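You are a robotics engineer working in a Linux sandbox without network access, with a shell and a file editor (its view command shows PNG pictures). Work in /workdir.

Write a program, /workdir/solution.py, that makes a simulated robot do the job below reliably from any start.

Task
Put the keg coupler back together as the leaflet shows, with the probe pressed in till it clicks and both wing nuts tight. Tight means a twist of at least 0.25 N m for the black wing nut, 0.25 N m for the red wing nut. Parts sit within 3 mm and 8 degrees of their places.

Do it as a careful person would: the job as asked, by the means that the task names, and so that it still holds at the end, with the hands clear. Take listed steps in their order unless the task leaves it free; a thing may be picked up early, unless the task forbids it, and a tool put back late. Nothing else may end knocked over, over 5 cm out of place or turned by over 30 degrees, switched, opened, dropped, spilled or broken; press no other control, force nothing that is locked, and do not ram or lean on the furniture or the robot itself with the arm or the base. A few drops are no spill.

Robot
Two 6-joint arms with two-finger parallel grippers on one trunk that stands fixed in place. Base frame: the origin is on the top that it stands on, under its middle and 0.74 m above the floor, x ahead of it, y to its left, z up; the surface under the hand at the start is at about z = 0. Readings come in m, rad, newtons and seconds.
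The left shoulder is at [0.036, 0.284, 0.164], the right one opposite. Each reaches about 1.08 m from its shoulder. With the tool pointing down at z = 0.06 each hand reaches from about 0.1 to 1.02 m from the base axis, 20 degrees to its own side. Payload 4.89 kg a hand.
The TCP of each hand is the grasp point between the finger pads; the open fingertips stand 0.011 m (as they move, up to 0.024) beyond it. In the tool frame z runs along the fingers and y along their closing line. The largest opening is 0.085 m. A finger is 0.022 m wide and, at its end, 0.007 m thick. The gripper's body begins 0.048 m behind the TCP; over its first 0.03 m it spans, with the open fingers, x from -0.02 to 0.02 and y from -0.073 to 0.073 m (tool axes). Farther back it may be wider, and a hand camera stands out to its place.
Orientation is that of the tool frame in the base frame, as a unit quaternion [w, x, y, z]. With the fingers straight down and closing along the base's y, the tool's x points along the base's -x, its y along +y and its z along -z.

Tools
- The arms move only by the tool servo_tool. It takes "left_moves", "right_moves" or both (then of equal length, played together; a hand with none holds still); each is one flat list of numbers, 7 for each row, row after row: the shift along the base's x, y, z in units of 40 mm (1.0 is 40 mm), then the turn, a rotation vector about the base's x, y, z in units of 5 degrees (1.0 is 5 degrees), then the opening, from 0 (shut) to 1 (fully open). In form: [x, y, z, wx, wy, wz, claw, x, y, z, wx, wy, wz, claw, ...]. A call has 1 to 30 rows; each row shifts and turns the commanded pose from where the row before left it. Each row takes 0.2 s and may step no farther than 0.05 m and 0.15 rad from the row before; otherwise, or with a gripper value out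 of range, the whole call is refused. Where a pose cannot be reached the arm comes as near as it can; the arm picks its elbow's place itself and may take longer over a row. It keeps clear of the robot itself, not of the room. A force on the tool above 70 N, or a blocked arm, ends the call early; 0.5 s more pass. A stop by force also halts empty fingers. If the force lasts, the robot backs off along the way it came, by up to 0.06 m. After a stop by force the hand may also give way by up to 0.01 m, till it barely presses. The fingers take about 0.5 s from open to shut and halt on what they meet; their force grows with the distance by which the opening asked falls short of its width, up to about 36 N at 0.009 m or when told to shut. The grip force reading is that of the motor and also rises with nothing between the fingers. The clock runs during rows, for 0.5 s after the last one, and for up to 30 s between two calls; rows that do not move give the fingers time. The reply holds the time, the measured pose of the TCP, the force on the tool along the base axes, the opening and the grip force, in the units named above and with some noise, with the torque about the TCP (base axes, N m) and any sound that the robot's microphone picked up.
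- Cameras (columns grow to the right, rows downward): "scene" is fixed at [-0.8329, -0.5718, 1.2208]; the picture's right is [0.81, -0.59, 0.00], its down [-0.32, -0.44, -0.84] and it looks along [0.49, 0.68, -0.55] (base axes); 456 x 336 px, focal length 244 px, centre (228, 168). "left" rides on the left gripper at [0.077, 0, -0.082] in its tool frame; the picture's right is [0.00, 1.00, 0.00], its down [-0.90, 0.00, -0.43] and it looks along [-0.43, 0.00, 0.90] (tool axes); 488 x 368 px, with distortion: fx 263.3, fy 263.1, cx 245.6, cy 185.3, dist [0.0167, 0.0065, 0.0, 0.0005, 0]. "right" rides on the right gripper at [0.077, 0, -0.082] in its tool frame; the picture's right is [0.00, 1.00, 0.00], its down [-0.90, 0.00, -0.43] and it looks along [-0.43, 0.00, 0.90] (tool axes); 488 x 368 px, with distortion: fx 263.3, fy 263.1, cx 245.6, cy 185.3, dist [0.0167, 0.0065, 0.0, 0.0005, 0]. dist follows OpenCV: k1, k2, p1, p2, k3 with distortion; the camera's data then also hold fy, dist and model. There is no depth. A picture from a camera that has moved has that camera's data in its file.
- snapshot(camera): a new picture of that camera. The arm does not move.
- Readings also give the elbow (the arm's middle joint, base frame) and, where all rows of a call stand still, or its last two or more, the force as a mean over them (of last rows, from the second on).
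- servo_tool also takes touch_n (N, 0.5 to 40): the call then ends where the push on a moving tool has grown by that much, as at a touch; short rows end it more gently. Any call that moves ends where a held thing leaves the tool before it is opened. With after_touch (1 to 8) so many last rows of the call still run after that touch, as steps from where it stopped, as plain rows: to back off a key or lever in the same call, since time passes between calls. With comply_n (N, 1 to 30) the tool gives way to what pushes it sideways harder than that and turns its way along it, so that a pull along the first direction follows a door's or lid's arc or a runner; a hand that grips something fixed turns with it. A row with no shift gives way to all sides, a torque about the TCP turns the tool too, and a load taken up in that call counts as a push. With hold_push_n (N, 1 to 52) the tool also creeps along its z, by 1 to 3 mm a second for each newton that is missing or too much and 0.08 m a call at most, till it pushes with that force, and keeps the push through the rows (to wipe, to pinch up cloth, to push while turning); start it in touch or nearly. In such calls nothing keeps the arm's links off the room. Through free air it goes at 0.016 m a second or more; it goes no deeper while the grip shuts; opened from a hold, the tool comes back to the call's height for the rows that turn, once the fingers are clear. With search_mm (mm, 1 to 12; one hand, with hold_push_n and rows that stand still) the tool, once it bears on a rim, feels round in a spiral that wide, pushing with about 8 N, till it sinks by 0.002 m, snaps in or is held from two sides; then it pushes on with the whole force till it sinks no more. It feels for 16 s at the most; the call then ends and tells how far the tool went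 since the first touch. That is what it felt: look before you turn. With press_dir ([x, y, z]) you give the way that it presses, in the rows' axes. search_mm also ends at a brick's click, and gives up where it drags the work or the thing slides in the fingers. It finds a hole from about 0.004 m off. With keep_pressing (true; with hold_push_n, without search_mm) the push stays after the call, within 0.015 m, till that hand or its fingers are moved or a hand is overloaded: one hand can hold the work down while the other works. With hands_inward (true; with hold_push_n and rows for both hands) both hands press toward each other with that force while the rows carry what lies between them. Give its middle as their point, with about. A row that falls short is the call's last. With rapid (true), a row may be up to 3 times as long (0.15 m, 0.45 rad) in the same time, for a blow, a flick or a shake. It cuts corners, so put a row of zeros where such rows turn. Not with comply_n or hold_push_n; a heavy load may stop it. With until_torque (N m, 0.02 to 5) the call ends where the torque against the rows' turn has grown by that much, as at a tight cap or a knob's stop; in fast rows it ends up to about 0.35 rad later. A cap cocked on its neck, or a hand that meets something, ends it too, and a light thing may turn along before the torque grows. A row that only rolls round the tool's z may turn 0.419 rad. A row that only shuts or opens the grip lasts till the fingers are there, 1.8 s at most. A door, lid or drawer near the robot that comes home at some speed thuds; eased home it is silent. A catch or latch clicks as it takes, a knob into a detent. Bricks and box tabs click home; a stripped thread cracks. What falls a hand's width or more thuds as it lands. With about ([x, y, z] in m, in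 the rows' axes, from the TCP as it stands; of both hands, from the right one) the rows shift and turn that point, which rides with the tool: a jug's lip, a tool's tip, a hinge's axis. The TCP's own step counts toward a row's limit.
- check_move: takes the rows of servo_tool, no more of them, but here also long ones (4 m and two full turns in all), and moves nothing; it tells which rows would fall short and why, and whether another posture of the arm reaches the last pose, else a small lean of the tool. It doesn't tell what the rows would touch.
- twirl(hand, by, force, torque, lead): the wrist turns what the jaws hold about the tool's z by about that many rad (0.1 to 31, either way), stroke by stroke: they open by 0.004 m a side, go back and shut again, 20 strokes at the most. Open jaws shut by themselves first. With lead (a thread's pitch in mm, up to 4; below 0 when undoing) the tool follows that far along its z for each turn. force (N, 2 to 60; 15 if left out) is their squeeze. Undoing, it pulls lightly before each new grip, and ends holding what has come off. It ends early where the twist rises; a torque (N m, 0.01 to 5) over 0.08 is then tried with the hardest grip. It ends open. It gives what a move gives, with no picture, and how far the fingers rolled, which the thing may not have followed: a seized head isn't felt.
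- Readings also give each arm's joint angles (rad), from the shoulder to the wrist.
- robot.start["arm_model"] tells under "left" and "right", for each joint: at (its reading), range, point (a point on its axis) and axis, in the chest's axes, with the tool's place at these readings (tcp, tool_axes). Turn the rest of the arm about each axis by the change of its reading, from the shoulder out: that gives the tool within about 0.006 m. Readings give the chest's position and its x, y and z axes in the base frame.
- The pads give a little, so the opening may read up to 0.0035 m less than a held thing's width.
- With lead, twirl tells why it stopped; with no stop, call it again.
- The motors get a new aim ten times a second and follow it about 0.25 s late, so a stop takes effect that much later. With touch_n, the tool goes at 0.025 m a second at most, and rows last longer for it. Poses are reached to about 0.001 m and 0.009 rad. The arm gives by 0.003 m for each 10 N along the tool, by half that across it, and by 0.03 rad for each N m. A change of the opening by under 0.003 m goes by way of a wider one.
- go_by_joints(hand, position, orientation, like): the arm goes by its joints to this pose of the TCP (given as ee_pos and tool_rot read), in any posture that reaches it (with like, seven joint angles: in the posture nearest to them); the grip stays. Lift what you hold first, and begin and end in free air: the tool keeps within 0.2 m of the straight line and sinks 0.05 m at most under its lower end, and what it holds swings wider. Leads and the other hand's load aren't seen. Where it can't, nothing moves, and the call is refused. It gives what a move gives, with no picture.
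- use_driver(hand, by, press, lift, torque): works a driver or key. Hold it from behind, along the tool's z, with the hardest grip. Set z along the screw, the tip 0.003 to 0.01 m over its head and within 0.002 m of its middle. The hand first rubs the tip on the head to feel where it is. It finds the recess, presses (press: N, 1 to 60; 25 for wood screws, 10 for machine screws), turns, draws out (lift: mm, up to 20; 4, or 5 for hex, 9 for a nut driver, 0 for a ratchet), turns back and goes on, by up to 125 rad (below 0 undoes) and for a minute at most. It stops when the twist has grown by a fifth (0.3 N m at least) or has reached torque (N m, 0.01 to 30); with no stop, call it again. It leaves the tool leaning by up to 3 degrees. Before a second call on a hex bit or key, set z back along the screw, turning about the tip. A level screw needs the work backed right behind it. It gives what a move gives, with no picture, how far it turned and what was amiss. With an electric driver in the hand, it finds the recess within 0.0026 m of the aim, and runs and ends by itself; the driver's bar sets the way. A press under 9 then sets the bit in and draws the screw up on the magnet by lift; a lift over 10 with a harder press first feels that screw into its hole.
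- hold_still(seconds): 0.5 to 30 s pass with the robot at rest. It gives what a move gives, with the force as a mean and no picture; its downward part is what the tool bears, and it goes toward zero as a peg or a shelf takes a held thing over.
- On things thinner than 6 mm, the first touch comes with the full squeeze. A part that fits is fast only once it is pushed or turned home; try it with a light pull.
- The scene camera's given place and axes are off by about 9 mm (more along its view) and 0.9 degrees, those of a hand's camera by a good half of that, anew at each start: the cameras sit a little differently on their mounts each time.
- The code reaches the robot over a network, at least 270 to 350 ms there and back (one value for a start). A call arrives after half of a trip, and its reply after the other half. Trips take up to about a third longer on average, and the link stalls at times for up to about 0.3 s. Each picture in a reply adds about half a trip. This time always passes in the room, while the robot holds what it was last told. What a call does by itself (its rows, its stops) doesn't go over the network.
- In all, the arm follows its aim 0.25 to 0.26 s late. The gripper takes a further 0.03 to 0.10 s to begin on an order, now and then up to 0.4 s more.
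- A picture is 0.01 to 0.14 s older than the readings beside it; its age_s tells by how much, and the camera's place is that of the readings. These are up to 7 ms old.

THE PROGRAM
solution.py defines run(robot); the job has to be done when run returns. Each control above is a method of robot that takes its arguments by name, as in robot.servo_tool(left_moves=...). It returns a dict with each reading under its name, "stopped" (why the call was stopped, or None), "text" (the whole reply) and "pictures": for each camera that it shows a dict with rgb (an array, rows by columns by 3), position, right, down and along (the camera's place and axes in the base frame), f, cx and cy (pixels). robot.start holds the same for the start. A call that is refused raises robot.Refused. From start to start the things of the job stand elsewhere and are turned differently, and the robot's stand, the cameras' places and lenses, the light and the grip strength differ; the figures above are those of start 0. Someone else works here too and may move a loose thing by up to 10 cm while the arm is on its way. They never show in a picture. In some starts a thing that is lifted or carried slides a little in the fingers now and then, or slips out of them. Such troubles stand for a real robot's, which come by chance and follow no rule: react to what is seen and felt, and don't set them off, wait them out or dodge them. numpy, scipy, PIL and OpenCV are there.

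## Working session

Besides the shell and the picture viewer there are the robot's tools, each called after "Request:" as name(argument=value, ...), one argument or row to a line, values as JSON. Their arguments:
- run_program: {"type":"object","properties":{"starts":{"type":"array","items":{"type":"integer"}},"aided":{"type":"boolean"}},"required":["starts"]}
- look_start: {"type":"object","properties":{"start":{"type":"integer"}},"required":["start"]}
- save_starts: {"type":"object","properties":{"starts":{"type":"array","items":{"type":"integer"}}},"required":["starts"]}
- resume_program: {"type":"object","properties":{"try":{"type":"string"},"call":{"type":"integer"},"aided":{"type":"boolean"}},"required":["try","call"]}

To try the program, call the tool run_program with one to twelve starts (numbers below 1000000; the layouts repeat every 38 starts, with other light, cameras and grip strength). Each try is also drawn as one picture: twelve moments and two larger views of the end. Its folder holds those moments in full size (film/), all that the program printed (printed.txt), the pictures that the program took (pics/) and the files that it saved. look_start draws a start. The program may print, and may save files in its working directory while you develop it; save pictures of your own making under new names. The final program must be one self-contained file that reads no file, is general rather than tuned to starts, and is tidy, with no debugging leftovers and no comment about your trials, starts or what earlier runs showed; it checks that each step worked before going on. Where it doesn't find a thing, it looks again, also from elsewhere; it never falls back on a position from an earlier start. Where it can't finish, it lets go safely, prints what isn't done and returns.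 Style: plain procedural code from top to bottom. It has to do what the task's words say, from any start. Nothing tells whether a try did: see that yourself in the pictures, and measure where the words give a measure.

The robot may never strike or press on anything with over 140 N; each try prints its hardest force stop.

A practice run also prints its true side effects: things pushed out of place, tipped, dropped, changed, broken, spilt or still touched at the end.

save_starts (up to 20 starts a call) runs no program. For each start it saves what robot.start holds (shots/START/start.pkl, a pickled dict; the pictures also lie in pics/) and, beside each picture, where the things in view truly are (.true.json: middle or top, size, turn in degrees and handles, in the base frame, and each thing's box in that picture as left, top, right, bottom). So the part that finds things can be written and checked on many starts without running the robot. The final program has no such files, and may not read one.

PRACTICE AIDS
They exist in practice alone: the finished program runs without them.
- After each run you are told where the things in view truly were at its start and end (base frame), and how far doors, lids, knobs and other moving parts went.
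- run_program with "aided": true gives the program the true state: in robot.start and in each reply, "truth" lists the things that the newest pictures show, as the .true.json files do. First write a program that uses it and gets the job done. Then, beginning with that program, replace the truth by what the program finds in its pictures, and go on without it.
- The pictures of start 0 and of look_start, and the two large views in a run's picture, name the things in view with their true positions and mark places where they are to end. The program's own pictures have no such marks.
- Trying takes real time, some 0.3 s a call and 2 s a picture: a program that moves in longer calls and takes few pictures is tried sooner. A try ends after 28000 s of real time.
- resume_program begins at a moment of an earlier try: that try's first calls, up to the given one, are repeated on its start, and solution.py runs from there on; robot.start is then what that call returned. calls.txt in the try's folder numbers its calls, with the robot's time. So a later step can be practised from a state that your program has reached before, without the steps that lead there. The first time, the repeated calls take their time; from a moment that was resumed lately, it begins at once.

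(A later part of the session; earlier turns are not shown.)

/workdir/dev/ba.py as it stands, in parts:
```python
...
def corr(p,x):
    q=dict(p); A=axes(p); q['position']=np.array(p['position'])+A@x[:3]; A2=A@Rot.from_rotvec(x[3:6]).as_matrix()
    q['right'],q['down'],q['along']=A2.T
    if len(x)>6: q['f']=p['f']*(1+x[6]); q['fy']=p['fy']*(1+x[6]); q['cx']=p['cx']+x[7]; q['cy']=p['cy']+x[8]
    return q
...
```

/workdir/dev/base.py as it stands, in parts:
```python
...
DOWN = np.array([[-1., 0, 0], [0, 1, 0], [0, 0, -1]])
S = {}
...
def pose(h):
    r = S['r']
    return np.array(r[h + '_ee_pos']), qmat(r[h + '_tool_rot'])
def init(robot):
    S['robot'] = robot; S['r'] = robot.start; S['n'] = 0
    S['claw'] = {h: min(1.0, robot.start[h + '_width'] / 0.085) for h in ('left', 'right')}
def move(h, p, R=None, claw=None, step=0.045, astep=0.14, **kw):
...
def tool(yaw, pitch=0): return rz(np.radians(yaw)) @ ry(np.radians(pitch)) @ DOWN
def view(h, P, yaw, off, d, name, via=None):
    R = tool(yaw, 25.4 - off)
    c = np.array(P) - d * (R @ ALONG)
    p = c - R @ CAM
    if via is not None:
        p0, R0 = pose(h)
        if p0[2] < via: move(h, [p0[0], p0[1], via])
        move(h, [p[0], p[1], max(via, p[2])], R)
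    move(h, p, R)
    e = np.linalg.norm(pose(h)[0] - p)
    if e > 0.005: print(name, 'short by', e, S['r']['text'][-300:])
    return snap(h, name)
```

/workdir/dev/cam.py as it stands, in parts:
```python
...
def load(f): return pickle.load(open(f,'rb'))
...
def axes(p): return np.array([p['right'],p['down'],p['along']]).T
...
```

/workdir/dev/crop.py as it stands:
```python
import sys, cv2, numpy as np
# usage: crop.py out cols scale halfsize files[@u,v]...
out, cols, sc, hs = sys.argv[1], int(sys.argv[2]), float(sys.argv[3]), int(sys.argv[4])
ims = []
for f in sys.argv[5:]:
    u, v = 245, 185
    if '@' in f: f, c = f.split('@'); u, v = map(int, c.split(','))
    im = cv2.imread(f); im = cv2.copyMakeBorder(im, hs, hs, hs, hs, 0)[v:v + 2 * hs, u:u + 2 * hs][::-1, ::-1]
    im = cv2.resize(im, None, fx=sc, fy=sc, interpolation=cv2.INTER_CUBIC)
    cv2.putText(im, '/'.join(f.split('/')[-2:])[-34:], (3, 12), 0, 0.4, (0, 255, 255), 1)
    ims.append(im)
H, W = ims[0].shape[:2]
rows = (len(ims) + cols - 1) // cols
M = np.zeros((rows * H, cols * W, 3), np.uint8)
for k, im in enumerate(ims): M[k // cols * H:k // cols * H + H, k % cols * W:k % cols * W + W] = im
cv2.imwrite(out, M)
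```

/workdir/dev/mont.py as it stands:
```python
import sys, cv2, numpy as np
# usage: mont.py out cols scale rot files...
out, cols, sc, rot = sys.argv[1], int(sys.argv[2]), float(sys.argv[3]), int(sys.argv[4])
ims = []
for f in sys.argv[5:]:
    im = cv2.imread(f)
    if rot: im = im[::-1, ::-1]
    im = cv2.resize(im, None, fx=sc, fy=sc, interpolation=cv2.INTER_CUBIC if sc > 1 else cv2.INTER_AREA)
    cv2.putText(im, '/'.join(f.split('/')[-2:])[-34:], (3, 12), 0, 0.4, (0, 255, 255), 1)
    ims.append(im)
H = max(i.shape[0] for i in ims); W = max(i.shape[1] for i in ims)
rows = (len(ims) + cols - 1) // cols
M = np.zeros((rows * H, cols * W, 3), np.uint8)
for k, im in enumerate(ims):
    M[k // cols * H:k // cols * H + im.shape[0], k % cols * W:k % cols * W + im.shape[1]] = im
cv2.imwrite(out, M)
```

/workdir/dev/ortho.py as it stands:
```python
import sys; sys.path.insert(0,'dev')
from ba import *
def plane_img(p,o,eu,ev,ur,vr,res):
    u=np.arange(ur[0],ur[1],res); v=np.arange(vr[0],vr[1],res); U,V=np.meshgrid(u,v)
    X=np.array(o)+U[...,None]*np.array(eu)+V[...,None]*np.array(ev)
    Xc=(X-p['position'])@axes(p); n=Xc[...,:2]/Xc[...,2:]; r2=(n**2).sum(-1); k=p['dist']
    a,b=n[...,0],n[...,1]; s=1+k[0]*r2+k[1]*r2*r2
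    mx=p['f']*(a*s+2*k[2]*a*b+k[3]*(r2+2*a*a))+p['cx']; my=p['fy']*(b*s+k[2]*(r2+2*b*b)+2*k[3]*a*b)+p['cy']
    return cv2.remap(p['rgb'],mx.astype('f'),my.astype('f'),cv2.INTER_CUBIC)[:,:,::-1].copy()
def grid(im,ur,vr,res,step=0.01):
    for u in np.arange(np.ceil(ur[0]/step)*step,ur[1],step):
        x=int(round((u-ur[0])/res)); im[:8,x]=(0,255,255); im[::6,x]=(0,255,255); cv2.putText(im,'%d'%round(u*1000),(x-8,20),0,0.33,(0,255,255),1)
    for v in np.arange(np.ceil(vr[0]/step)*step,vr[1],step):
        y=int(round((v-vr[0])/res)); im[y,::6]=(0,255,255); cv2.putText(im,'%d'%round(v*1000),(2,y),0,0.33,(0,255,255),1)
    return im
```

View /workdir/v/a.png

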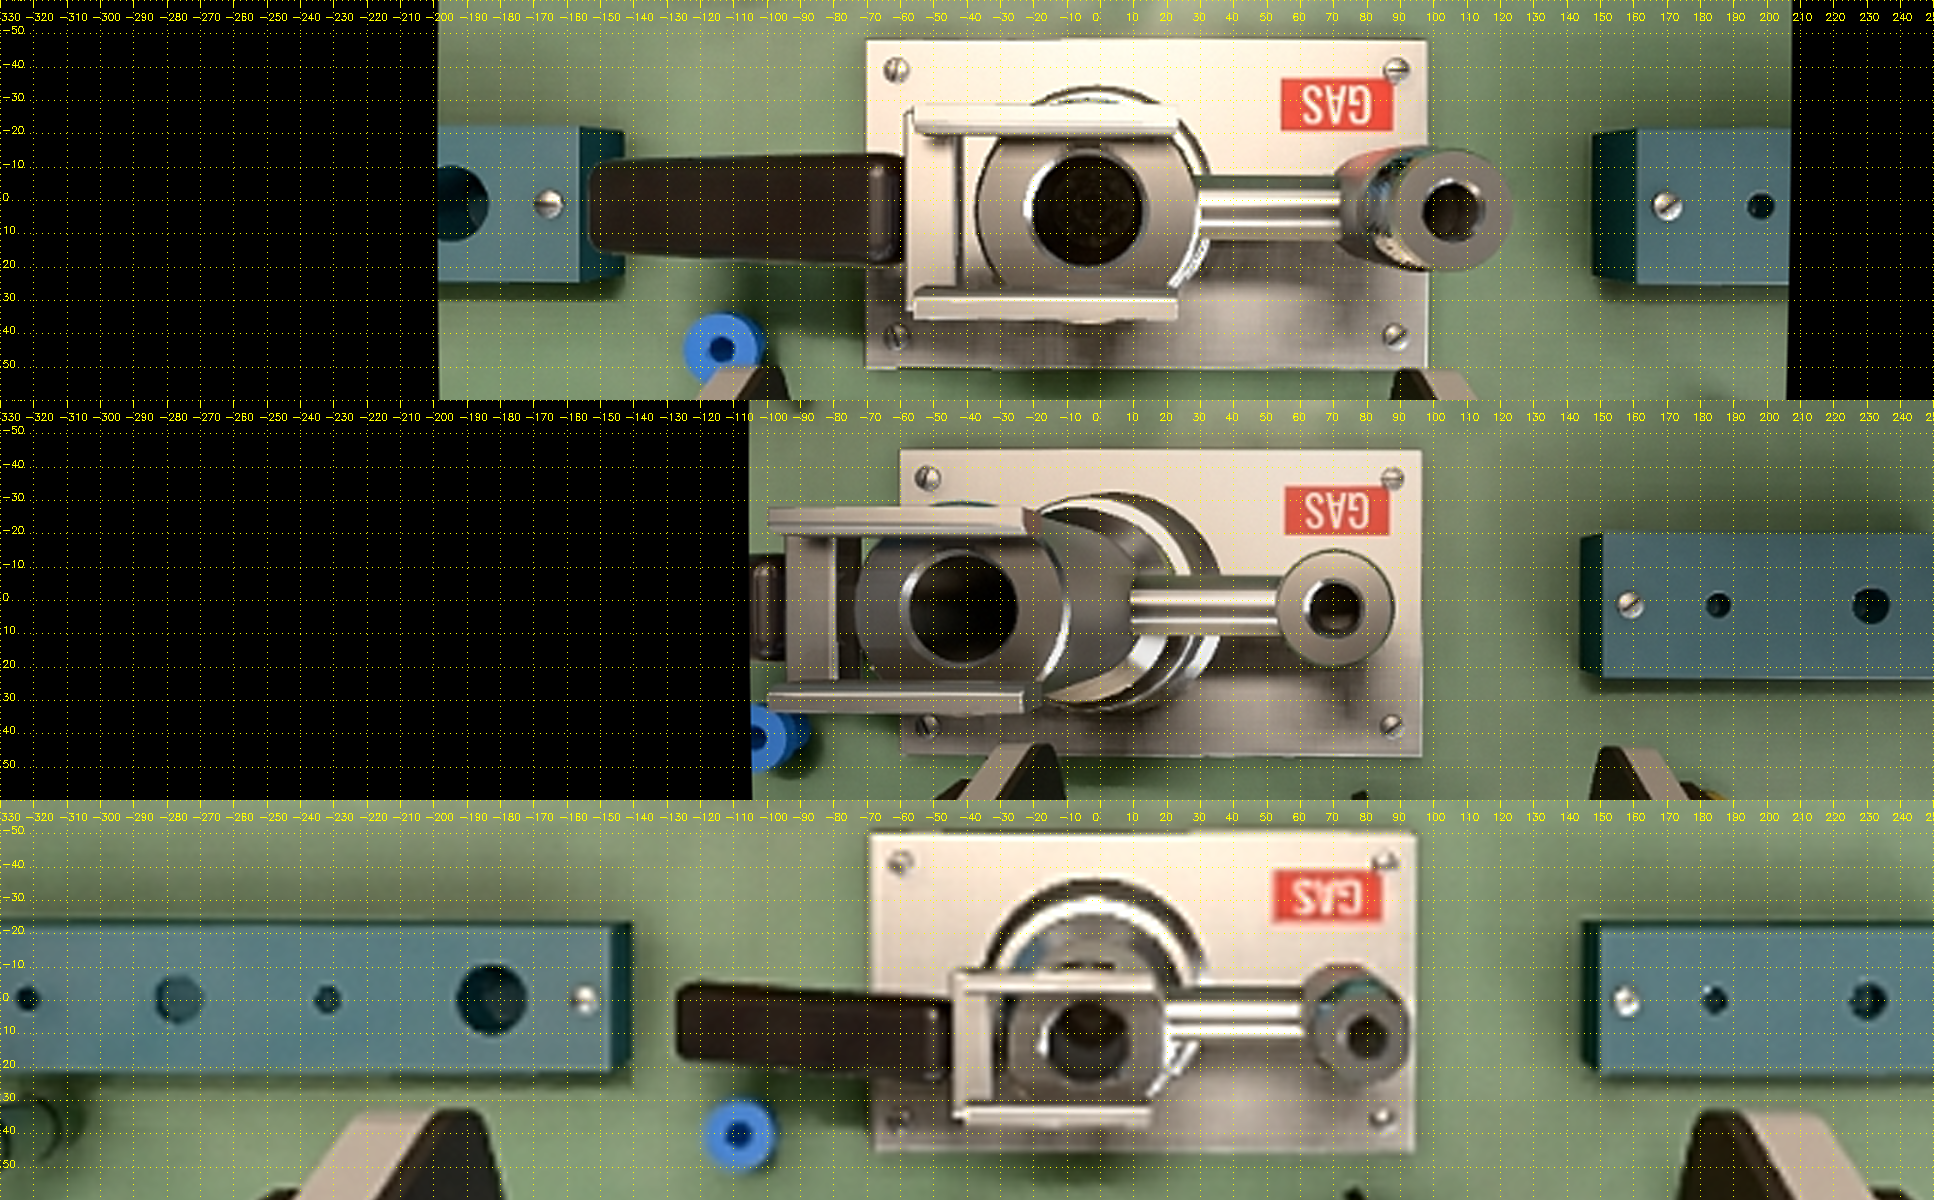

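View /workdir/v/b.png

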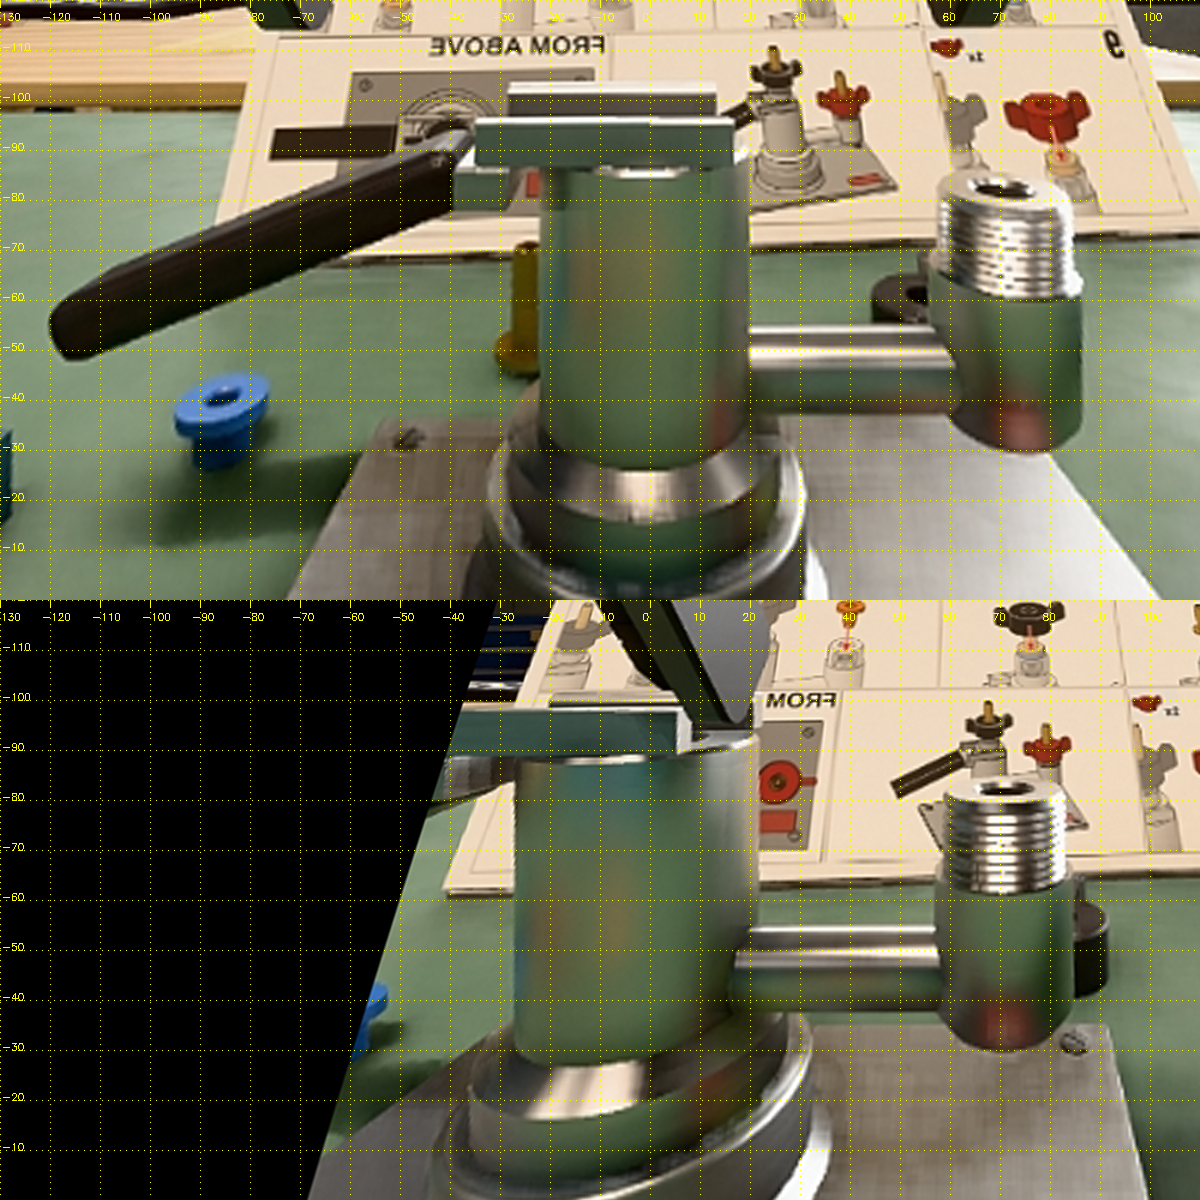

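```bash
cd /workdir; cat > dev/stfit.py <<'EOF'
import sys; sys.path.insert(0,'dev')
from ortho import *
def project(p,X):
    Xc=(X-p['position'])@axes(p); n=Xc[...,:2]/Xc[...,2:]; r2=(n**2).sum(-1); k=p['dist']
    a,b=n[...,0],n[...,1]; s=1+k[0]*r2+k[1]*r2*r2
    return np.stack([p['f']*(a*s+2*k[2]*a*b+k[3]*(r2+2*a*a))+p['cx'],p['fy']*(b*s+k[2]*(r2+2*b*b)+2*k[3]*a*b)+p['cy']],-1)
def circle(x,y,z,r,n=20):
    a=np.arange(n)*2*np.pi/n; P=np.c_[x+r*np.cos(a),y+r*np.sin(a),z+0*a]; return P,np.c_[-np.sin(a),np.cos(a),0*a]
def rect(x0,x1,y0,y1,z,nx,ny):
    P=[];T=[]
    for y in (y0,y1):
        for t in (np.arange(nx)+1)/(nx+1): P.append([x0+t*(x1-x0),y,z]); T.append([1,0,0])
    for x in (x0,x1):
        for t in (np.arange(ny)+1)/(ny+1): P.append([x,y0+t*(y1-y0),z]); T.append([0,1,0])
    return np.array(P),np.array(T,float)
D0=dict(px=49.5,py0=-69,py1=99,pz=5,lx0=-37.5,lx1=-22.5,ly0=55,ly1=88,lz=5.2,gx=0,gy=72,gz=82,gR=11.5,gr=6,bz=92,br=11.5,bR=20,
  ax=22,ay0=152,ay1=265,az=20,h1=186,r1=3.7,h2=232,r2=5.5,cx=22,cy0=-146,cy1=-355,h3=-181,r3=10.4,h4=-230,r4=3.7,h5=-275,r5=7,h6=-320,r6=3.7,bx=0)
def model(d):
    d={k:v/1000 for k,v in d.items()}; C={}
    C['plate']=rect(-d['px'],d['px'],d['py0'],d['py1'],d['pz'],16,26)
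    C['label']=rect(d['lx0'],d['lx1'],d['ly0'],d['ly1'],d['lz'],6,14)
    C['gR']=circle(d['gx'],d['gy'],d['gz'],d['gR']); C['gr']=circle(d['gx'],d['gy'],d['gz'],d['gr'])
    C['br']=circle(0,0,d['bz'],d['br'])
    C['A']=rect(d['bx']-d['ax'],d['bx']+d['ax'],d['ay0'],d['ay1'],d['az'],10,20); C['C']=rect(d['bx']-d['cx'],d['bx']+d['cx'],d['cy0'],d['cy1'],d['az'],10,36)
    for i in range(1,7): C['h%d'%i]=circle(d['bx'],d['h%d'%i],d['az'],d['r%d'%i],16)
    return np.vstack([c[0] for c in C.values()]),np.vstack([c[1] for c in C.values()]),np.concatenate([[k]*len(c[0]) for k,c in C.items()])
def sdf(X):
    x,y,z=X[...,0],X[...,1],X[...,2]; r=np.hypot(x,y)
    box=lambda a,b,c,d,e,f:np.maximum.reduce([a-x,x-b,c-y,y-d,e-z,z-f])
    return np.minimum.reduce([np.maximum(r-.021,z-.090),np.maximum(r-.033,z-.03),np.maximum(np.hypot(x,y-.072)-.014,abs(z-.057)-.024),box(-.007,.007,0,.07,.04,.055),
      box(.0135,.02,-.036,.017,.08,.102),box(-.02,-.0135,-.036,.017,.08,.102),np.maximum(box(-.012,.012,-.122,-.03,0,.1),abs(z-.09-(y+.04)*.44)-.01)])
def find_edges(img,uv,n,reach):
    s=np.arange(-reach-1,reach+1.01,0.5); t=np.c_[-n[:,1],n[:,0]]
    pr=0
    for o in (-.7,0,.7):
        xy=((uv+o*t)[:,None]+s[None,:,None]*n[:,None]).astype('f'); pr=pr+cv2.remap(img,xy[...,0],xy[...,1],cv2.INTER_CUBIC)/3
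    g=np.linalg.norm(pr[:,2:]-pr[:,:-2],axis=2); s=s[1:-1]
    pk=(g[:,1:-1]>=g[:,2:])&(g[:,1:-1]>=g[:,:-2]); sc=g[:,1:-1]*pk*np.exp(-.5*(s[1:-1]/reach)**2); k=sc.argmax(1)+1; i=np.arange(len(k))
    a,b,c=g[i,k-1],g[i,k],g[i,k+1]
    return s[k]+.5*np.clip(.5*(a-c)/np.minimum(a-2*b+c,-1e-6),-.5,.5), sc.max(1)
def place(P,st): return P@Rot.from_rotvec([0,0,st[3]]).as_matrix().T+st[:3]
def fit(views,hes,st,D,free,reaches=(6,4,3,2,1.5,1.5),show=None,verbose=True):
    # views: list of (pic, hand index)
    x=np.r_[np.concatenate(hes),st,[D[k] for k in free]]; nh=6*len(hes)
    def unpack(x):
        d=dict(D); d.update(zip(free,x[nh+4:])); return d
    for reach in reaches:
        P,T,names=model(unpack(x)); W=place(P,x[nh:nh+4]); W2=place(P+1e-4*T,x[nh:nh+4]); obs=[]
        for p,h in views:
            q=corr(p,x[6*h:6*h+6]); uv=project(q,W); t=project(q,W2)-uv; t/=np.linalg.norm(t,axis=1)[:,None]; n=np.c_[-t[:,1],t[:,0]]
            dep=(W-q['position'])@q['along']; H,Wd=p['rgb'].shape[:2]
            ok=(dep>.03)&(uv[:,0]>8)&(uv[:,0]<Wd-8)&(uv[:,1]>8)&(uv[:,1]<H-8)&~((uv[:,1]>235)&(abs(uv[:,0]-258)>90))
            c=(q['position']-x[nh:nh+3]); dd=c-P; dd/=np.linalg.norm(dd,axis=1)[:,None]
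            ok&=sdf(P[:,None]+np.arange(.004,.16,.003)[None,:,None]*dd[:,None]).min(1)>0.0005
            ok&=dd[:,2]>0.45
            idx=np.where(ok)[0]
            if len(idx)==0: continue
            o,s=find_edges(p['rgb'].astype('f'),uv[idx],n[idx],reach); g=s>5
            obs.append((p,h,idx[g],(uv[idx]+o[:,None]*n[idx])[g],n[idx][g]))
        def res(x):
            W=place(model(unpack(x))[0],x[nh:nh+4])
            return np.concatenate([((project(corr(p,x[6*h:6*h+6]),W[i])-e)*n).sum(1) for p,h,i,e,n in obs]+[(x[nh+4:]-[D[k] for k in free])*.05,[(x[nh+2])*(1e4 if 'az' in free else 0)]])
        x=least_squares(res,x,loss='cauchy',f_scale=reach/5,x_scale=np.r_[([.001]*3+[.005]*3)*len(hes),[.001]*3,.005,np.ones(len(free))],max_nfev=8).x
    r=res(x); nm=np.concatenate([names[o[2]] for o in obs]); r=r[:len(nm)]
    if verbose:
        for h in range(len(hes)): print('he',(x[6*h:6*h+3]*1000).round(2),np.degrees(x[6*h+3:6*h+6]).round(3))
        print('st',(x[nh:nh+3]*1000).round(2),np.degrees(x[nh+3]).round(3),{k:round(float(v),2) for k,v in unpack(x).items() if k in free})
        print({k:(int((nm==k).sum()),round(float(np.median(abs(r[nm==k]))),2)) for k in map(str,np.unique(nm))})
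        k=0; out=[]
        for o in obs: out.append(round(float(np.median(abs(r[k:k+len(o[2])]))),2)); k+=len(o[2])
        print(out)
    return [x[6*h:6*h+6] for h in range(len(hes))],x[nh:nh+4],unpack(x)
if __name__=='__main__':
    R='runs/006_start7/'
    xl=np.array([3,-.4,9.4,0,0,0])/1000+np.radians([0,0,0,.8,.5,.2])
    VL=[(load(f),0) for f in sorted(glob.glob(R+'c??.pkl'))+glob.glob('runs/004_start7/ov[01].pkl')]
    VR=[(load(f),1) for f in sorted(glob.glob(R+'probe*.pkl')+glob.glob(R+'red*.pkl')+glob.glob(R+'block*.pkl')+[R+'ret.pkl']+glob.glob('runs/004_start7/ov[23].pkl'))]
    hes,st,D=fit(VL,[xl],np.array([.3155,.039,0,0]),D0,list(D0))
    h2,st2,_=fit([(p,0) for p,_ in VR[:2]],[np.zeros(6)],st,D,[],reaches=(12,10,8,6,4,3))
    h2,st2,_=fit([(p,0) for p,_ in VR],h2,st,D,[],reaches=(12,10,8,6,4,3))
    hes,st,D=fit(VL+VR,hes+h2,st,D,list(D0))
    pickle.dump((hes,st,D),open('dev/cal7.pkl','wb'))
EOF
time python3 dev/stfit.py
```

```text
he [ 2.6  -1.73  9.69] [0.512 0.623 0.117]
st [314.98  38.89  -0.  ] -0.042 {'px': 49.69, 'py0': -69.46, 'py1': 99.63, 'pz': 3.91, 'lx0': -38.0, 'lx1': -22.22, 'ly0': 54.86, 'ly1': 88.69, 'lz': 4.81, 'gx': 0.34, 'gy': 71.93, 'gz': 80.88, 'gR': 11.91, 'gr': 5.79, 'bz': 89.9, 'br': 10.32, 'bR': 20.0, 'ax': 21.86, 'ay0': 152.09, 'ay1': 266.97, 'az': 19.17, 'h1': 186.92, 'r1': 3.62, 'h2': 232.99, 'r2': 5.41, 'cx': 21.79, 'cy0': -144.86, 'cy1': -355.01, 'h3': -180.82, 'r3': 10.59, 'h4': -230.37, 'r4': 3.79, 'h5': -275.12, 'r5': 7.12, 'h6': -320.12, 'r6': 3.34, 'bx': 0.02}
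{'A': (430, 0.18), 'C': (271, 0.12), 'br': (238, 0.17), 'gR': (297, 0.38), 'gr': (300, 0.39), 'h1': (141, 0.11), 'h2': (64, 0.1), 'h3': (109, 0.15), 'h4': (32, 0.08), 'h5': (31, 0.14), 'h6': (16, 0.06), 'label': (647, 0.14), 'plate': (1084, 0.2)}
[0.18, 0.41, 0.15, 0.19, 0.25, 0.3, 0.17, 0.19, 0.22, 0.12, 0.2, 0.19, 0.08, 0.12, 0.18, 0.23, 0.13, 0.14]
he [-210629.38 -156557.08 -124528.05] [-0.037  0.264 12.833]
st [-156447.23 -210689.42  124082.95] -12.481 {}
{'A': (50, 0.17), 'C': (183, 0.1), 'br': (35, 0.44), 'gR': (19, 0.58), 'gr': (20, 0.51), 'h1': (16, 0.59), 'h2': (16, 0.43), 'h3': (32, 0.33), 'h4': (32, 0.2), 'h5': (32, 0.11), 'h6': (32, 0.26), 'label': (80, 0.35), 'plate': (94, 0.17)}
[0.2, 0.17]Traceback (most recent call last):
  File "/workdir/dev/stfit.py", line 80, in <module>
    h2,st2,_=fit([(p,0) for p,_ in VR],h2,st,D,[],reaches=(12,10,8,6,4,3))
             ~~~^^^^^^^^^^^^^^^^^^^^^^^^^^^^^^^^^^^^^^^^^^^^^^^^^^^^^^^^^^
  File "/workdir/dev/stfit.py", line 64, in fit
    r=res(x); nm=np.concatenate([names[o[2]] for o in obs]); r=r[:len(nm)]
                 ~~~~~~~~~~~~~~^^^^^^^^^^^^^^^^^^^^^^^^^^^^
ValueError: need at least one array to concatenate

real	0m6.246s
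user	0m8.456s
sys	0m0.208s
```

```bash
cd /workdir; python3 - <<'EOF'
s=open('dev/stfit.py').read()
s=s.replace("[(x[nh+2])*(1e4 if 'az' in free else 0)]]","[(x[nh+2])*(1e4 if 'az' in free else 3e3)],x[:nh]*np.tile([60]*3+[40]*3,len(hes)),(x[nh:nh+4]-st)*(100 if not lock else 1e5)]")
s=s.replace("show=None,verbose=True","lock=False,verbose=True")
s=s.replace("reaches=(12,10,8,6,4,3))","reaches=(12,10,8,6,4,3),lock=True)")
open('dev/stfit.py','w').write(s)
EOF
time python3 dev/stfit.py
```

```text
he [ 2.6  -1.73  9.69] [0.512 0.623 0.116]
st [314.98  38.89  -0.  ] -0.041 {'px': 49.69, 'py0': -69.46, 'py1': 99.63, 'pz': 3.91, 'lx0': -38.0, 'lx1': -22.22, 'ly0': 54.86, 'ly1': 88.69, 'lz': 4.81, 'gx': 0.34, 'gy': 71.93, 'gz': 80.87, 'gR': 11.91, 'gr': 5.79, 'bz': 89.9, 'br': 10.32, 'bR': 20.0, 'ax': 21.86, 'ay0': 152.09, 'ay1': 266.97, 'az': 19.17, 'h1': 186.92, 'r1': 3.62, 'h2': 232.99, 'r2': 5.41, 'cx': 21.79, 'cy0': -144.86, 'cy1': -355.01, 'h3': -180.82, 'r3': 10.59, 'h4': -230.37, 'r4': 3.79, 'h5': -275.12, 'r5': 7.12, 'h6': -320.12, 'r6': 3.34, 'bx': 0.02}
{'A': (430, 0.18), 'C': (271, 0.12), 'br': (238, 0.17), 'gR': (297, 0.38), 'gr': (300, 0.38), 'h1': (141, 0.11), 'h2': (64, 0.1), 'h3': (109, 0.16), 'h4': (32, 0.08), 'h5': (31, 0.14), 'h6': (16, 0.06), 'label': (647, 0.14), 'plate': (1085, 0.2)}
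[0.18, 0.41, 0.15, 0.19, 0.25, 0.29, 0.17, 0.19, 0.22, 0.12, 0.2, 0.19, 0.08, 0.12, 0.19, 0.23, 0.13, 0.14]
he [-3.78  2.66 -8.53] [0.009 0.367 0.373]
st [314.98  38.89  -0.  ] -0.041 {}
{'A': (50, 0.24), 'C': (183, 0.18), 'br': (37, 0.54), 'gR': (20, 0.53), 'gr': (20, 0.38), 'h1': (16, 0.58), 'h2': (16, 0.44), 'h3': (32, 0.39), 'h4': (32, 0.23), 'h5': (32, 0.15), 'h6': (32, 0.32), 'label': (80, 0.54), 'plate': (93, 0.15)}
[0.23, 0.3]
he [-1.83  0.87 -8.84] [-0.394  0.305  0.354]
st [316.55  40.14   0.  ] -0.041 {}
{'A': (50, 0.21), 'C': (1099, 0.24), 'br': (38, 0.83), 'gR': (19, 0.83), 'gr': (20, 0.29), 'h1': (16, 0.55), 'h2': (16, 0.46), 'h3': (167, 0.34), 'h4': (197, 0.3), 'h5': (198, 0.21), 'h6': (198, 0.24), 'label': (131, 0.28), 'plate': (246, 0.32)}
[0.21, 0.29, 0.24, 0.22, 0.28, 0.28, 0.3, 0.3, 0.25, 0.17, 0.32, 0.22, 0.15, 0.48, 0.28, 0.1, 0.4, 0.26, 0.21, 0.39]
he [ 2.63 -1.74 10.22] [ 0.495  0.637 -0.019]
he [-0.9   0.82 -8.56] [-0.352  0.122  0.222]
st [315.06  38.98   0.  ] 0.169 {'px': 49.51, 'py0': -69.29, 'py1': 99.25, 'pz': 4.17, 'lx0': -37.83, 'lx1': -22.08, 'ly0': 54.73, 'ly1': 88.47, 'lz': 5.05, 'gx': 0.43, 'gy': 71.76, 'gz': 80.78, 'gR': 11.87, 'gr': 5.76, 'bz': 89.77, 'br': 10.29, 'bR': 20.0, 'ax': 21.81, 'ay0': 151.66, 'ay1': 266.95, 'az': 19.24, 'h1': 186.47, 'r1': 3.58, 'h2': 232.72, 'r2': 5.36, 'cx': 21.94, 'cy0': -144.48, 'cy1': -353.81, 'h3': -180.03, 'r3': 10.35, 'h4': -229.05, 'r4': 3.82, 'h5': -274.09, 'r5': 7.15, 'h6': -318.81, 'r6': 3.4, 'bx': 0.37}
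{'A': (478, 0.15), 'C': (1361, 0.24), 'br': (275, 0.26), 'gR': (314, 0.4), 'gr': (319, 0.41), 'h1': (157, 0.23), 'h2': (80, 0.16), 'h3': (277, 0.36), 'h4': (230, 0.32), 'h5': (229, 0.32), 'h6': (209, 0.26), 'label': (776, 0.22), 'plate': (1332, 0.19)}
[0.22, 0.47, 0.23, 0.22, 0.35, 0.22, 0.35, 0.27, 0.2, 0.14, 0.16, 0.18, 0.11, 0.19, 0.21, 0.47, 0.18, 0.21, 0.22, 0.24, 0.26, 0.16, 0.22, 0.22, 0.21, 0.26, 0.36, 0.37, 0.2, 0.22, 0.27, 0.34, 0.2, 0.33, 0.29, 0.9, 0.45, 0.33]
real	0m18.869s
user	0m24.800s
sys	0m0.278s
```

```bash
cd /workdir; python3 - <<'EOF'
s=open('dev/base.py').read()
s=s.replace("    move(h, p, R)\n    e =","    move(h, p, R)\n    S['r'] = S['robot'].hold_still(seconds=1.0)\n    e =")
open('dev/base.py','w').write(s)
EOF
cat > dev/e4.py <<'EOF'
def show(tag, h):
    r = S['r']; print(tag, r['clock'], r[h + '_ee_pos'], r[h + '_tool_rot'], r[h + '_wrist_force'], r[h+'_width'])
def run(robot):
    init(robot)
    h = 'right'
    show('start', h)
    for i in range(2):
        S['r'] = robot.servo_tool(right_moves=[-0.5, -1, 0, 0, 0, 0, 1] * 2); show('moved', h)
    for i in range(3):
        S['r'] = robot.hold_still(seconds=0.5); show('still', h)
    S['r'] = robot.servo_tool(right_moves=[0, -1, 0, 0, 0, 1, 1] * 2 + [0, 0, 0, 0, 0, 0, 1] * 2); show('moved+2', h)
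    for i in range(2):
        S['r'] = robot.hold_still(seconds=0.5); show('still', h)
    for i in range(5):
        S['r'] = robot.servo_tool(right_moves=[0, 0, 0.005, 0, 0, 0, 1]); show('tiny', h)
    print(S['r']['text'])
    move('right', [0.35, -0.45, 0.38], DOWN)
    C = np.array([0.315, 0.039, 0.02])
    for h, sg in (('left', 1), ('right', -1)):
        move(h, [0.3, 0.1 * sg, 0.33])
        k = 0
        for yaw, off, d, dy in [(0, 0, 0.4, 0), (0, 0, 0.22, 0.1), (0, 0, 0.22, -0.1), (0, 25, 0.25, 0), (0, 45, 0.25, 0), (-45, 40, 0.25, 0), (-90, 25, 0.25, 0), (-90, 0, 0.25, 0.1), (-90, 25, 0.16, 0.22), (0, 25, 0.16, 0.22), (45, 25, 0.25, 0), (90, 25, 0.25, 0), (90, 0, 0.25, -0.1), (90, 25, 0.16, -0.25), (0, 25, 0.16, -0.25)]:
            view(h, C + [0, dy, 0], yaw, off, d, f'{h}{k:02d}', via=0.16); k += 1
        p0, _ = pose(h); move(h, [p0[0], p0[1], 0.3]); move(h, [0.35, 0.45 * sg, 0.38], DOWN)
    # the hand, seen by the other one
    for i, (yaw, claw) in enumerate([(0, 1), (-90, 1), (-90, 0.25), (90, 0.25)]):
        move('left', [0.28, 0.12, 0.22], tool(yaw), claw=claw)
        view('right', [0.28, 0.12, 0.29], 90, 90, 0.33, f'hand{i}')
EOF
cat dev/base.py dev/e4.py > solution.py
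```

```text
(no output)
```

Request:
run_program(
  starts=[7],
  aided=true,
)

```text
start 7: the program ran to its end; ended at 245 s after 170 calls; force stops 0; side effects: none; picture: runs/007_start7/film.png
truly, at the start (base frame, m): brass tailpiece middle [0.398, 0.004, 0.018], turned -20.0 degrees; black wing nut middle [0.402, 0.129, 0.012], turned -160.0 degrees; leaflet middle [0.572, 0.07, 0.133], turned -94.0 degrees
truly, at the end (base frame, m): check ball middle [0.231, -0.201, 0.006], turned 48.0 degrees; ball retainer middle [0.357, -0.068, 0.008], turned 151.0 degrees; brass tailpiece middle [0.386, 0.231, 0.018], turned 92.0 degrees; coupler probe middle [0.356, -0.286, 0.04], turned 148.0 degrees; red wing nut middle [0.223, -0.081, 0.012], turned 40.0 degrees; leaflet middle [0.572, 0.07, 0.133], turned -94.0 degrees
start 0.0 [0.5224, -0.2043, 0.3492] [0.0, 0.0, 1.0, 0.0] [0.4, 0.2, 0.1] 0.0854
moved 1.1 [0.48, -0.2811, 0.3486] [0.002, 0.0, 1.0, 0.003] [0.9, 0.2, 0.3] 0.0854
moved 2.4 [0.4407, -0.3637, 0.3487] [0.001, 0.0, 1.0, 0.003] [0.2, -0.4, -0.2] 0.0854
still 3.7 [0.4409, -0.3636, 0.3486] [0.0, 0.0, 1.0, 0.0] [0.3, -0.7, 0.1] 0.0854
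still 5.1 [0.4409, -0.3636, 0.3486] [0.0, 0.0, 1.0, 0.0] [0.1, 0.0, 0.4] 0.0854
still 6.4 [0.4408, -0.3636, 0.3486] [0.0, 0.0, 1.0, 0.0] [0.7, -0.2, -0.7] 0.0854
moved+2 8.1 [0.4397, -0.4429, 0.3492] [0.0, -0.088, 0.996, 0.0] [0.5, 0.1, 0.2] 0.0854
still 9.4 [0.4398, -0.4428, 0.3492] [0.0, -0.088, 0.996, 0.0] [-0.6, -0.9, -0.8] 0.0854
still 10.8 [0.4398, -0.4428, 0.3492] [0.0, -0.088, 0.996, 0.0] [0.8, -0.7, -0.3] 0.0854
tiny 11.8 [0.441, -0.4427, 0.3492] [0.0, -0.088, 0.996, 0.0] [-0.6, -0.9, -0.6] 0.0854
tiny 12.9 [0.4419, -0.4439, 0.3504] [0.0, -0.088, 0.996, -0.001] [-0.3, 0.2, -0.1] 0.0854
tiny 13.9 [0.4418, -0.4439, 0.3503] [0.0, -0.088, 0.996, -0.001] [0.9, 0.3, 0.6] 0.0854
tiny 15.0 [0.4418, -0.4439, 0.3503] [0.0, -0.088, 0.996, 0.0] [-0.2, 0.3, -0.1] 0.0854
tiny 16.1 [0.4428, -0.4433, 0.3502] [0.0, -0.088, 0.996, -0.001] [-0.2, -0.2, -0.4] 0.0854
clock: 16.1
left_ee_pos: [0.569, 0.2589, 0.3712]
left_tool_rot: [0.0, 0.0, 1.0, 0.0]
left_wrist_force: [0.2, -0.5, 0.0]
left_ft_torque: [0.03, 0.0, 0.01]
left_width: 0.0852
left_grip_force: 0.0
left_joint angles: [0.052, 0.061, 0.0, 1.447, 1.508, 1.571, 0.052]
left_elbow: [0.0854, 0.4117, 0.588]
right_ee_pos: [0.4428, -0.4433, 0.3502]
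right_tool_rot: [0.0, -0.088, 0.996, -0.001]
right_wrist_force: [-0.2, -0.2, -0.4]
right_ft_torque: [0.01, 0.01, 0.01]
right_width: 0.0854
right_grip_force: 0.1
right_joint angles: [-0.417, -0.316, 0.0, 1.826, 1.51, 1.571, -0.593]
right_elbow: [-0.058, -0.3598, 0.5667]
right joints allow a turn about the tool's z of: [3.665, -2.443]
chest position: [-0.0002, 0.0, 0.1641]
chest axes: [[1.0, 0.0, 0.0], [0.0, 1.0, 0.0], [0.0, 0.0, 1.0]]
hand0 short by 0.006328934084913029 , -0.09]
right_ft_torque: [0.01, 0.01, 0.01]
right_width: 0.0854
right_grip_force: 0.0
right_joint angles: [-0.201, -0.749, 0.0, 2.339, 1.194, 0.483, -2.004]
right_elbow: [-0.2212, -0.3568, 0.4768]
chest position: [-0.0002, 0.0, 0.1641]
chest axes: [[1.0, 0.0, 0.0], [0.0, 1.0, 0.0], [0.0, 0.0, 1.0]]
```

```bash
cd /workdir; cat > dev/t1.py <<'EOF'
import sys; sys.path.insert(0,'dev')
from stfit import *
hes,st,D=pickle.load(open('dev/cal7.pkl','rb'))
R='runs/007_start7/'
VL=[(load(f),0) for f in sorted(glob.glob(R+'left*.pkl'))]
VR=[(load(f),0) for f in sorted(glob.glob(R+'right*.pkl'))]
a=fit(VL,[hes[0]],st,D,list(D0),reaches=(3,2,1.5))
b=fit(VR,[hes[1]],st,D,list(D0),reaches=(3,2,1.5))
c=fit(VL+[(p,1) for p,_ in VR],hes,st,D,list(D0),reaches=(3,2,1.5))
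pickle.dump(c,open('dev/cal7b.pkl','wb'))
EOF
time python3 dev/t1.py; python3 dev/mont.py v/a.png 2 1.6 1 runs/007_start7/hand?.png
```

```text
he [ 2.86 -1.65  9.69] [0.518 0.559 0.091]
st [ 3.1509e+02  3.8920e+01 -6.0000e-02] -0.014 {'px': 49.71, 'py0': -69.41, 'py1': 99.85, 'pz': 3.73, 'lx0': -38.04, 'lx1': -22.26, 'ly0': 54.94, 'ly1': 88.79, 'lz': 4.69, 'gx': 0.14, 'gy': 72.32, 'gz': 80.61, 'gR': 12.09, 'gr': 5.66, 'bz': 89.97, 'br': 10.41, 'bR': 20.0, 'ax': 21.84, 'ay0': 152.13, 'ay1': 267.25, 'az': 19.23, 'h1': 187.03, 'r1': 3.69, 'h2': 232.94, 'r2': 5.49, 'cx': 21.92, 'cy0': -145.05, 'cy1': -355.42, 'h3': -180.98, 'r3': 10.58, 'h4': -230.03, 'r4': 4.0, 'h5': -275.05, 'r5': 7.27, 'h6': -320.04, 'r6': 3.7, 'bx': -0.02}
{'A': (422, 0.26), 'C': (471, 0.17), 'br': (172, 0.21), 'gR': (173, 0.54), 'gr': (180, 0.39), 'h1': (144, 0.13), 'h2': (96, 0.13), 'h3': (134, 0.15), 'h4': (96, 0.12), 'h5': (64, 0.13), 'h6': (48, 0.23), 'label': (400, 0.09), 'plate': (707, 0.19)}
[0.18, 0.2, 0.11, 0.2, 0.14, 0.19, 0.18, 0.21, 0.21, 0.16, 0.16, 0.23, 0.17, 0.17, 0.18]
he [-1.77  0.92 -8.76] [-0.361  0.292  0.361]
st [316.48  40.09  13.48] -0.007 {'px': 49.89, 'py0': -69.71, 'py1': 100.01, 'pz': -10.04, 'lx0': -38.05, 'lx1': -22.4, 'ly0': 55.18, 'ly1': 88.58, 'lz': -8.85, 'gx': -0.91, 'gy': 72.91, 'gz': 68.5, 'gR': 13.01, 'gr': 5.24, 'bz': 76.66, 'br': 10.2, 'bR': 20.0, 'ax': 22.0, 'ay0': 152.01, 'ay1': 267.27, 'az': 5.59, 'h1': 186.97, 'r1': 3.41, 'h2': 232.98, 'r2': 5.21, 'cx': 22.0, 'cy0': -145.03, 'cy1': -369.27, 'h3': -181.05, 'r3': 10.33, 'h4': -230.03, 'r4': 3.79, 'h5': -274.89, 'r5': 7.05, 'h6': -319.94, 'r6': 3.47, 'bx': -0.1}
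{'A': (454, 0.21), 'C': (488, 0.12), 'gR': (13, 0.31), 'h1': (144, 0.17), 'h2': (96, 0.21), 'h3': (128, 0.15), 'h4': (112, 0.18), 'h5': (84, 0.16), 'h6': (48, 0.23), 'label': (403, 0.13), 'plate': (770, 0.17)}
[0.15, 0.14, 0.12, 0.12, 0.21, 0.14, 0.12, 0.12, 0.17, 0.29, 0.14, 0.32, 0.14, 0.19, 0.19]
he [ 2.8  -1.72  9.92] [0.507 0.578 0.086]
he [-3.01 -0.23 -9.  ] [-0.374  0.308  0.375]
st [315.2   38.91  -0.  ] -0.011 {'px': 49.8, 'py0': -69.5, 'py1': 99.93, 'pz': 3.39, 'lx0': -38.07, 'lx1': -22.32, 'ly0': 55.0, 'ly1': 88.78, 'lz': 4.42, 'gx': -0.06, 'gy': 72.3, 'gz': 79.96, 'gR': 12.4, 'gr': 5.47, 'bz': 89.76, 'br': 10.4, 'bR': 20.0, 'ax': 21.88, 'ay0': 152.11, 'ay1': 267.72, 'az': 18.89, 'h1': 187.07, 'r1': 3.61, 'h2': 233.01, 'r2': 5.43, 'cx': 21.94, 'cy0': -145.07, 'cy1': -355.35, 'h3': -180.98, 'r3': 10.46, 'h4': -230.07, 'r4': 3.92, 'h5': -275.04, 'r5': 7.19, 'h6': -320.08, 'r6': 3.54, 'bx': -0.05}
{'A': (833, 0.31), 'C': (904, 0.17), 'br': (340, 0.35), 'gR': (335, 0.57), 'gr': (335, 0.39), 'h1': (273, 0.23), 'h2': (173, 0.23), 'h3': (261, 0.26), 'h4': (196, 0.21), 'h5': (136, 0.2), 'h6': (84, 0.28), 'label': (780, 0.14), 'plate': (1442, 0.23)}
[0.2, 0.17, 0.17, 0.19, 0.19, 0.14, 0.26, 0.21, 0.25, 0.16, 0.2, 0.21, 0.27, 0.22, 0.19, 0.19, 0.22, 0.19, 0.2, 0.28, 0.85, 0.22, 0.24, 0.31, 0.28, 0.96, 0.55, 0.53, 0.48, 0.18]
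real	0m8.564s
user	0m11.:00s
sys	0m0.307s
```

View /workdir/v/a.png

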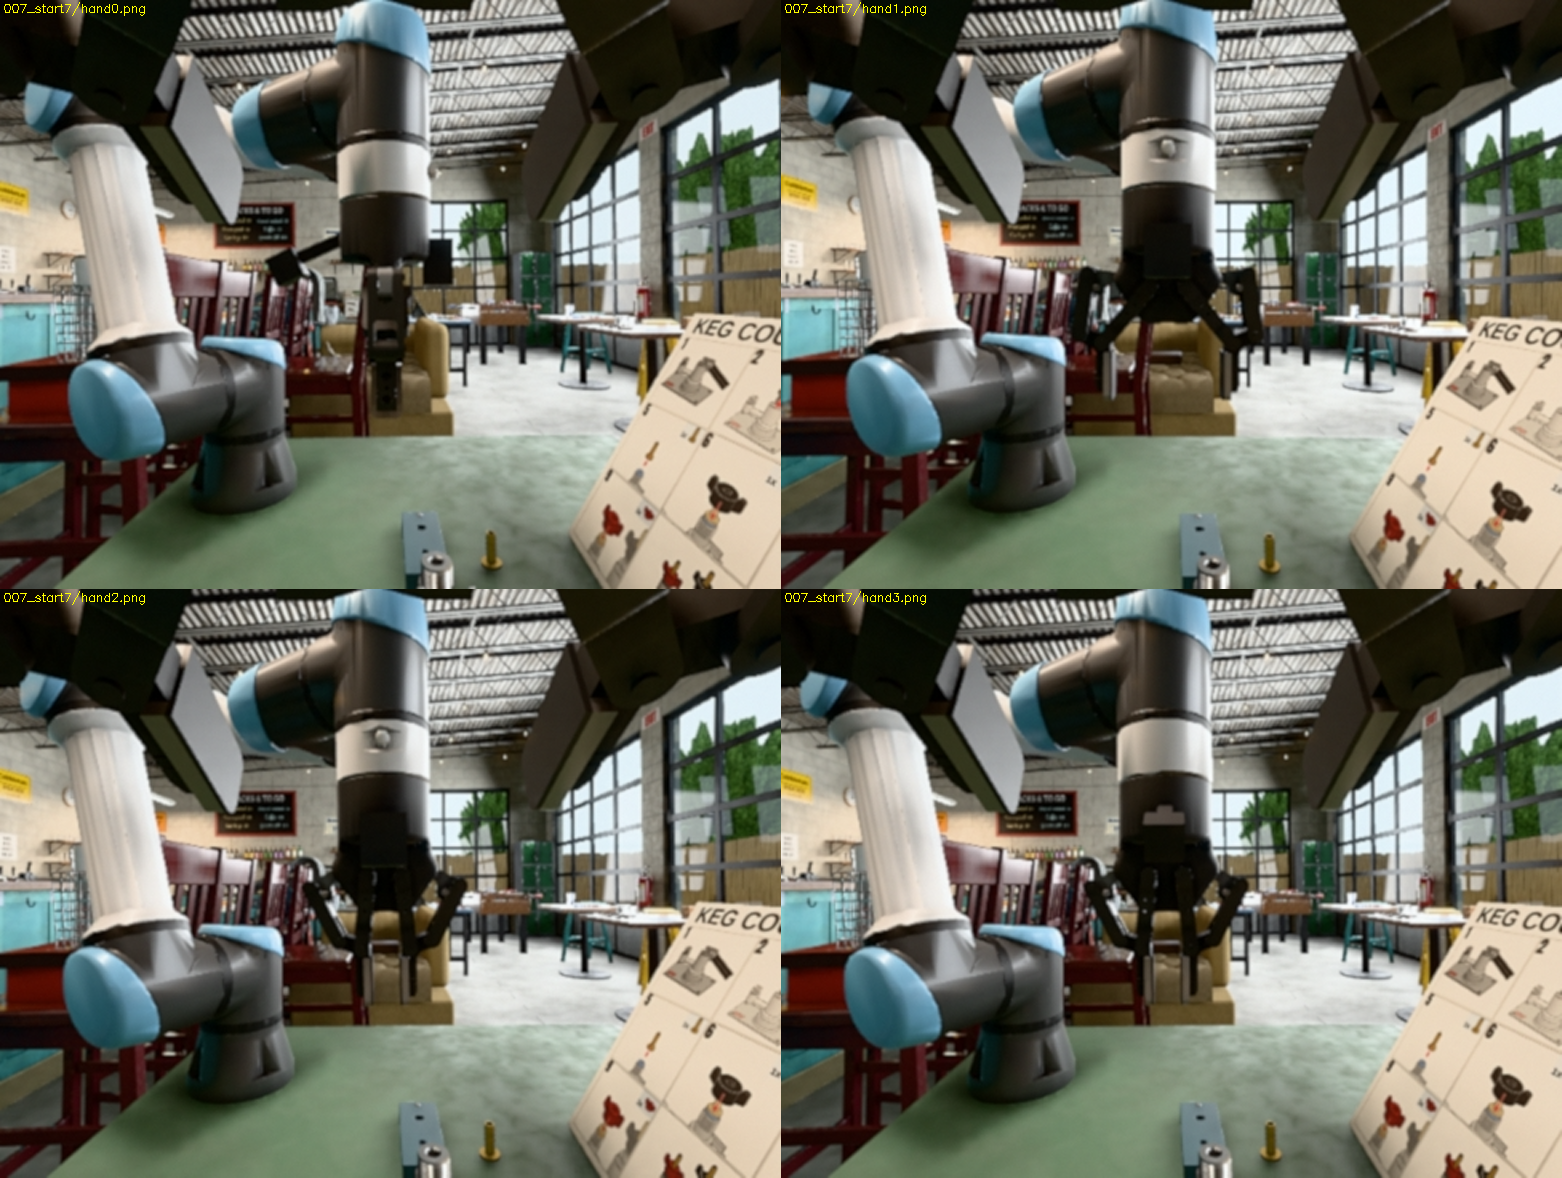

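```bash
cd /workdir
cat > dev/e5.py <<'EOF'
def run(robot):
    init(robot)
    h = 'right'
    move('left', [0.35, 0.45, 0.38], DOWN)
    move(h, [0.3, -0.15, 0.2], DOWN)
    S['r'] = robot.hold_still(seconds=0.5)
    p0, R0 = pose(h); cmd = np.zeros(3)
    def go(tag, d, n=1, still=1, **kw):
        nonlocal cmd
        d = np.array(d, float); cmd += d
        S['r'] = robot.servo_tool(right_moves=[float(x) for x in list(d / 40 / n) + [0, 0, 0, 1]] * n + [0, 0, 0, 0, 0, 0, 1] * still, **kw)
        p, R = pose(h)
        print(tag, cmd.round(1), 'err', ((p - p0) * 1000 - cmd).round(1), np.degrees(Rot.from_matrix(R @ DOWN.T).as_rotvec()).round(1), S['r']['clock'])
    for i in range(4): go('zero', [0, 0, 0])
    for i in range(14): go('x.2', [0.2, 0, 0])
    for i in range(8): go('y2', [0, 2 * (-1) ** i, 0])
    for i in range(8): go('z20', [0, 0, -20 * (-1) ** i], n=4)
    for i in range(6): go('z20t', [0, 0, -20 * (-1) ** i], n=4, touch_n=3)
    for i in range(8): go('z2', [0, 0, -2])
    for k in range(4):
        tgt = np.array([0.3 + 0.02 * k, -0.15 + 0.03 * k, 0.2]); 
        for i in range(6):
            d = (tgt - pose(h)[0]) * 1000
            S['r'] = robot.servo_tool(right_moves=[float(x) for x in list(d / 80) + [0, 0, 0, 1]] * 2 + [0, 0, 0, 0, 0, 0, 1])
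            print('loop', k, i, ((pose(h)[0] - tgt) * 1000).round(1))
EOF
cat dev/base.py dev/e5.py > solution.py
```

```text
(no output)
```

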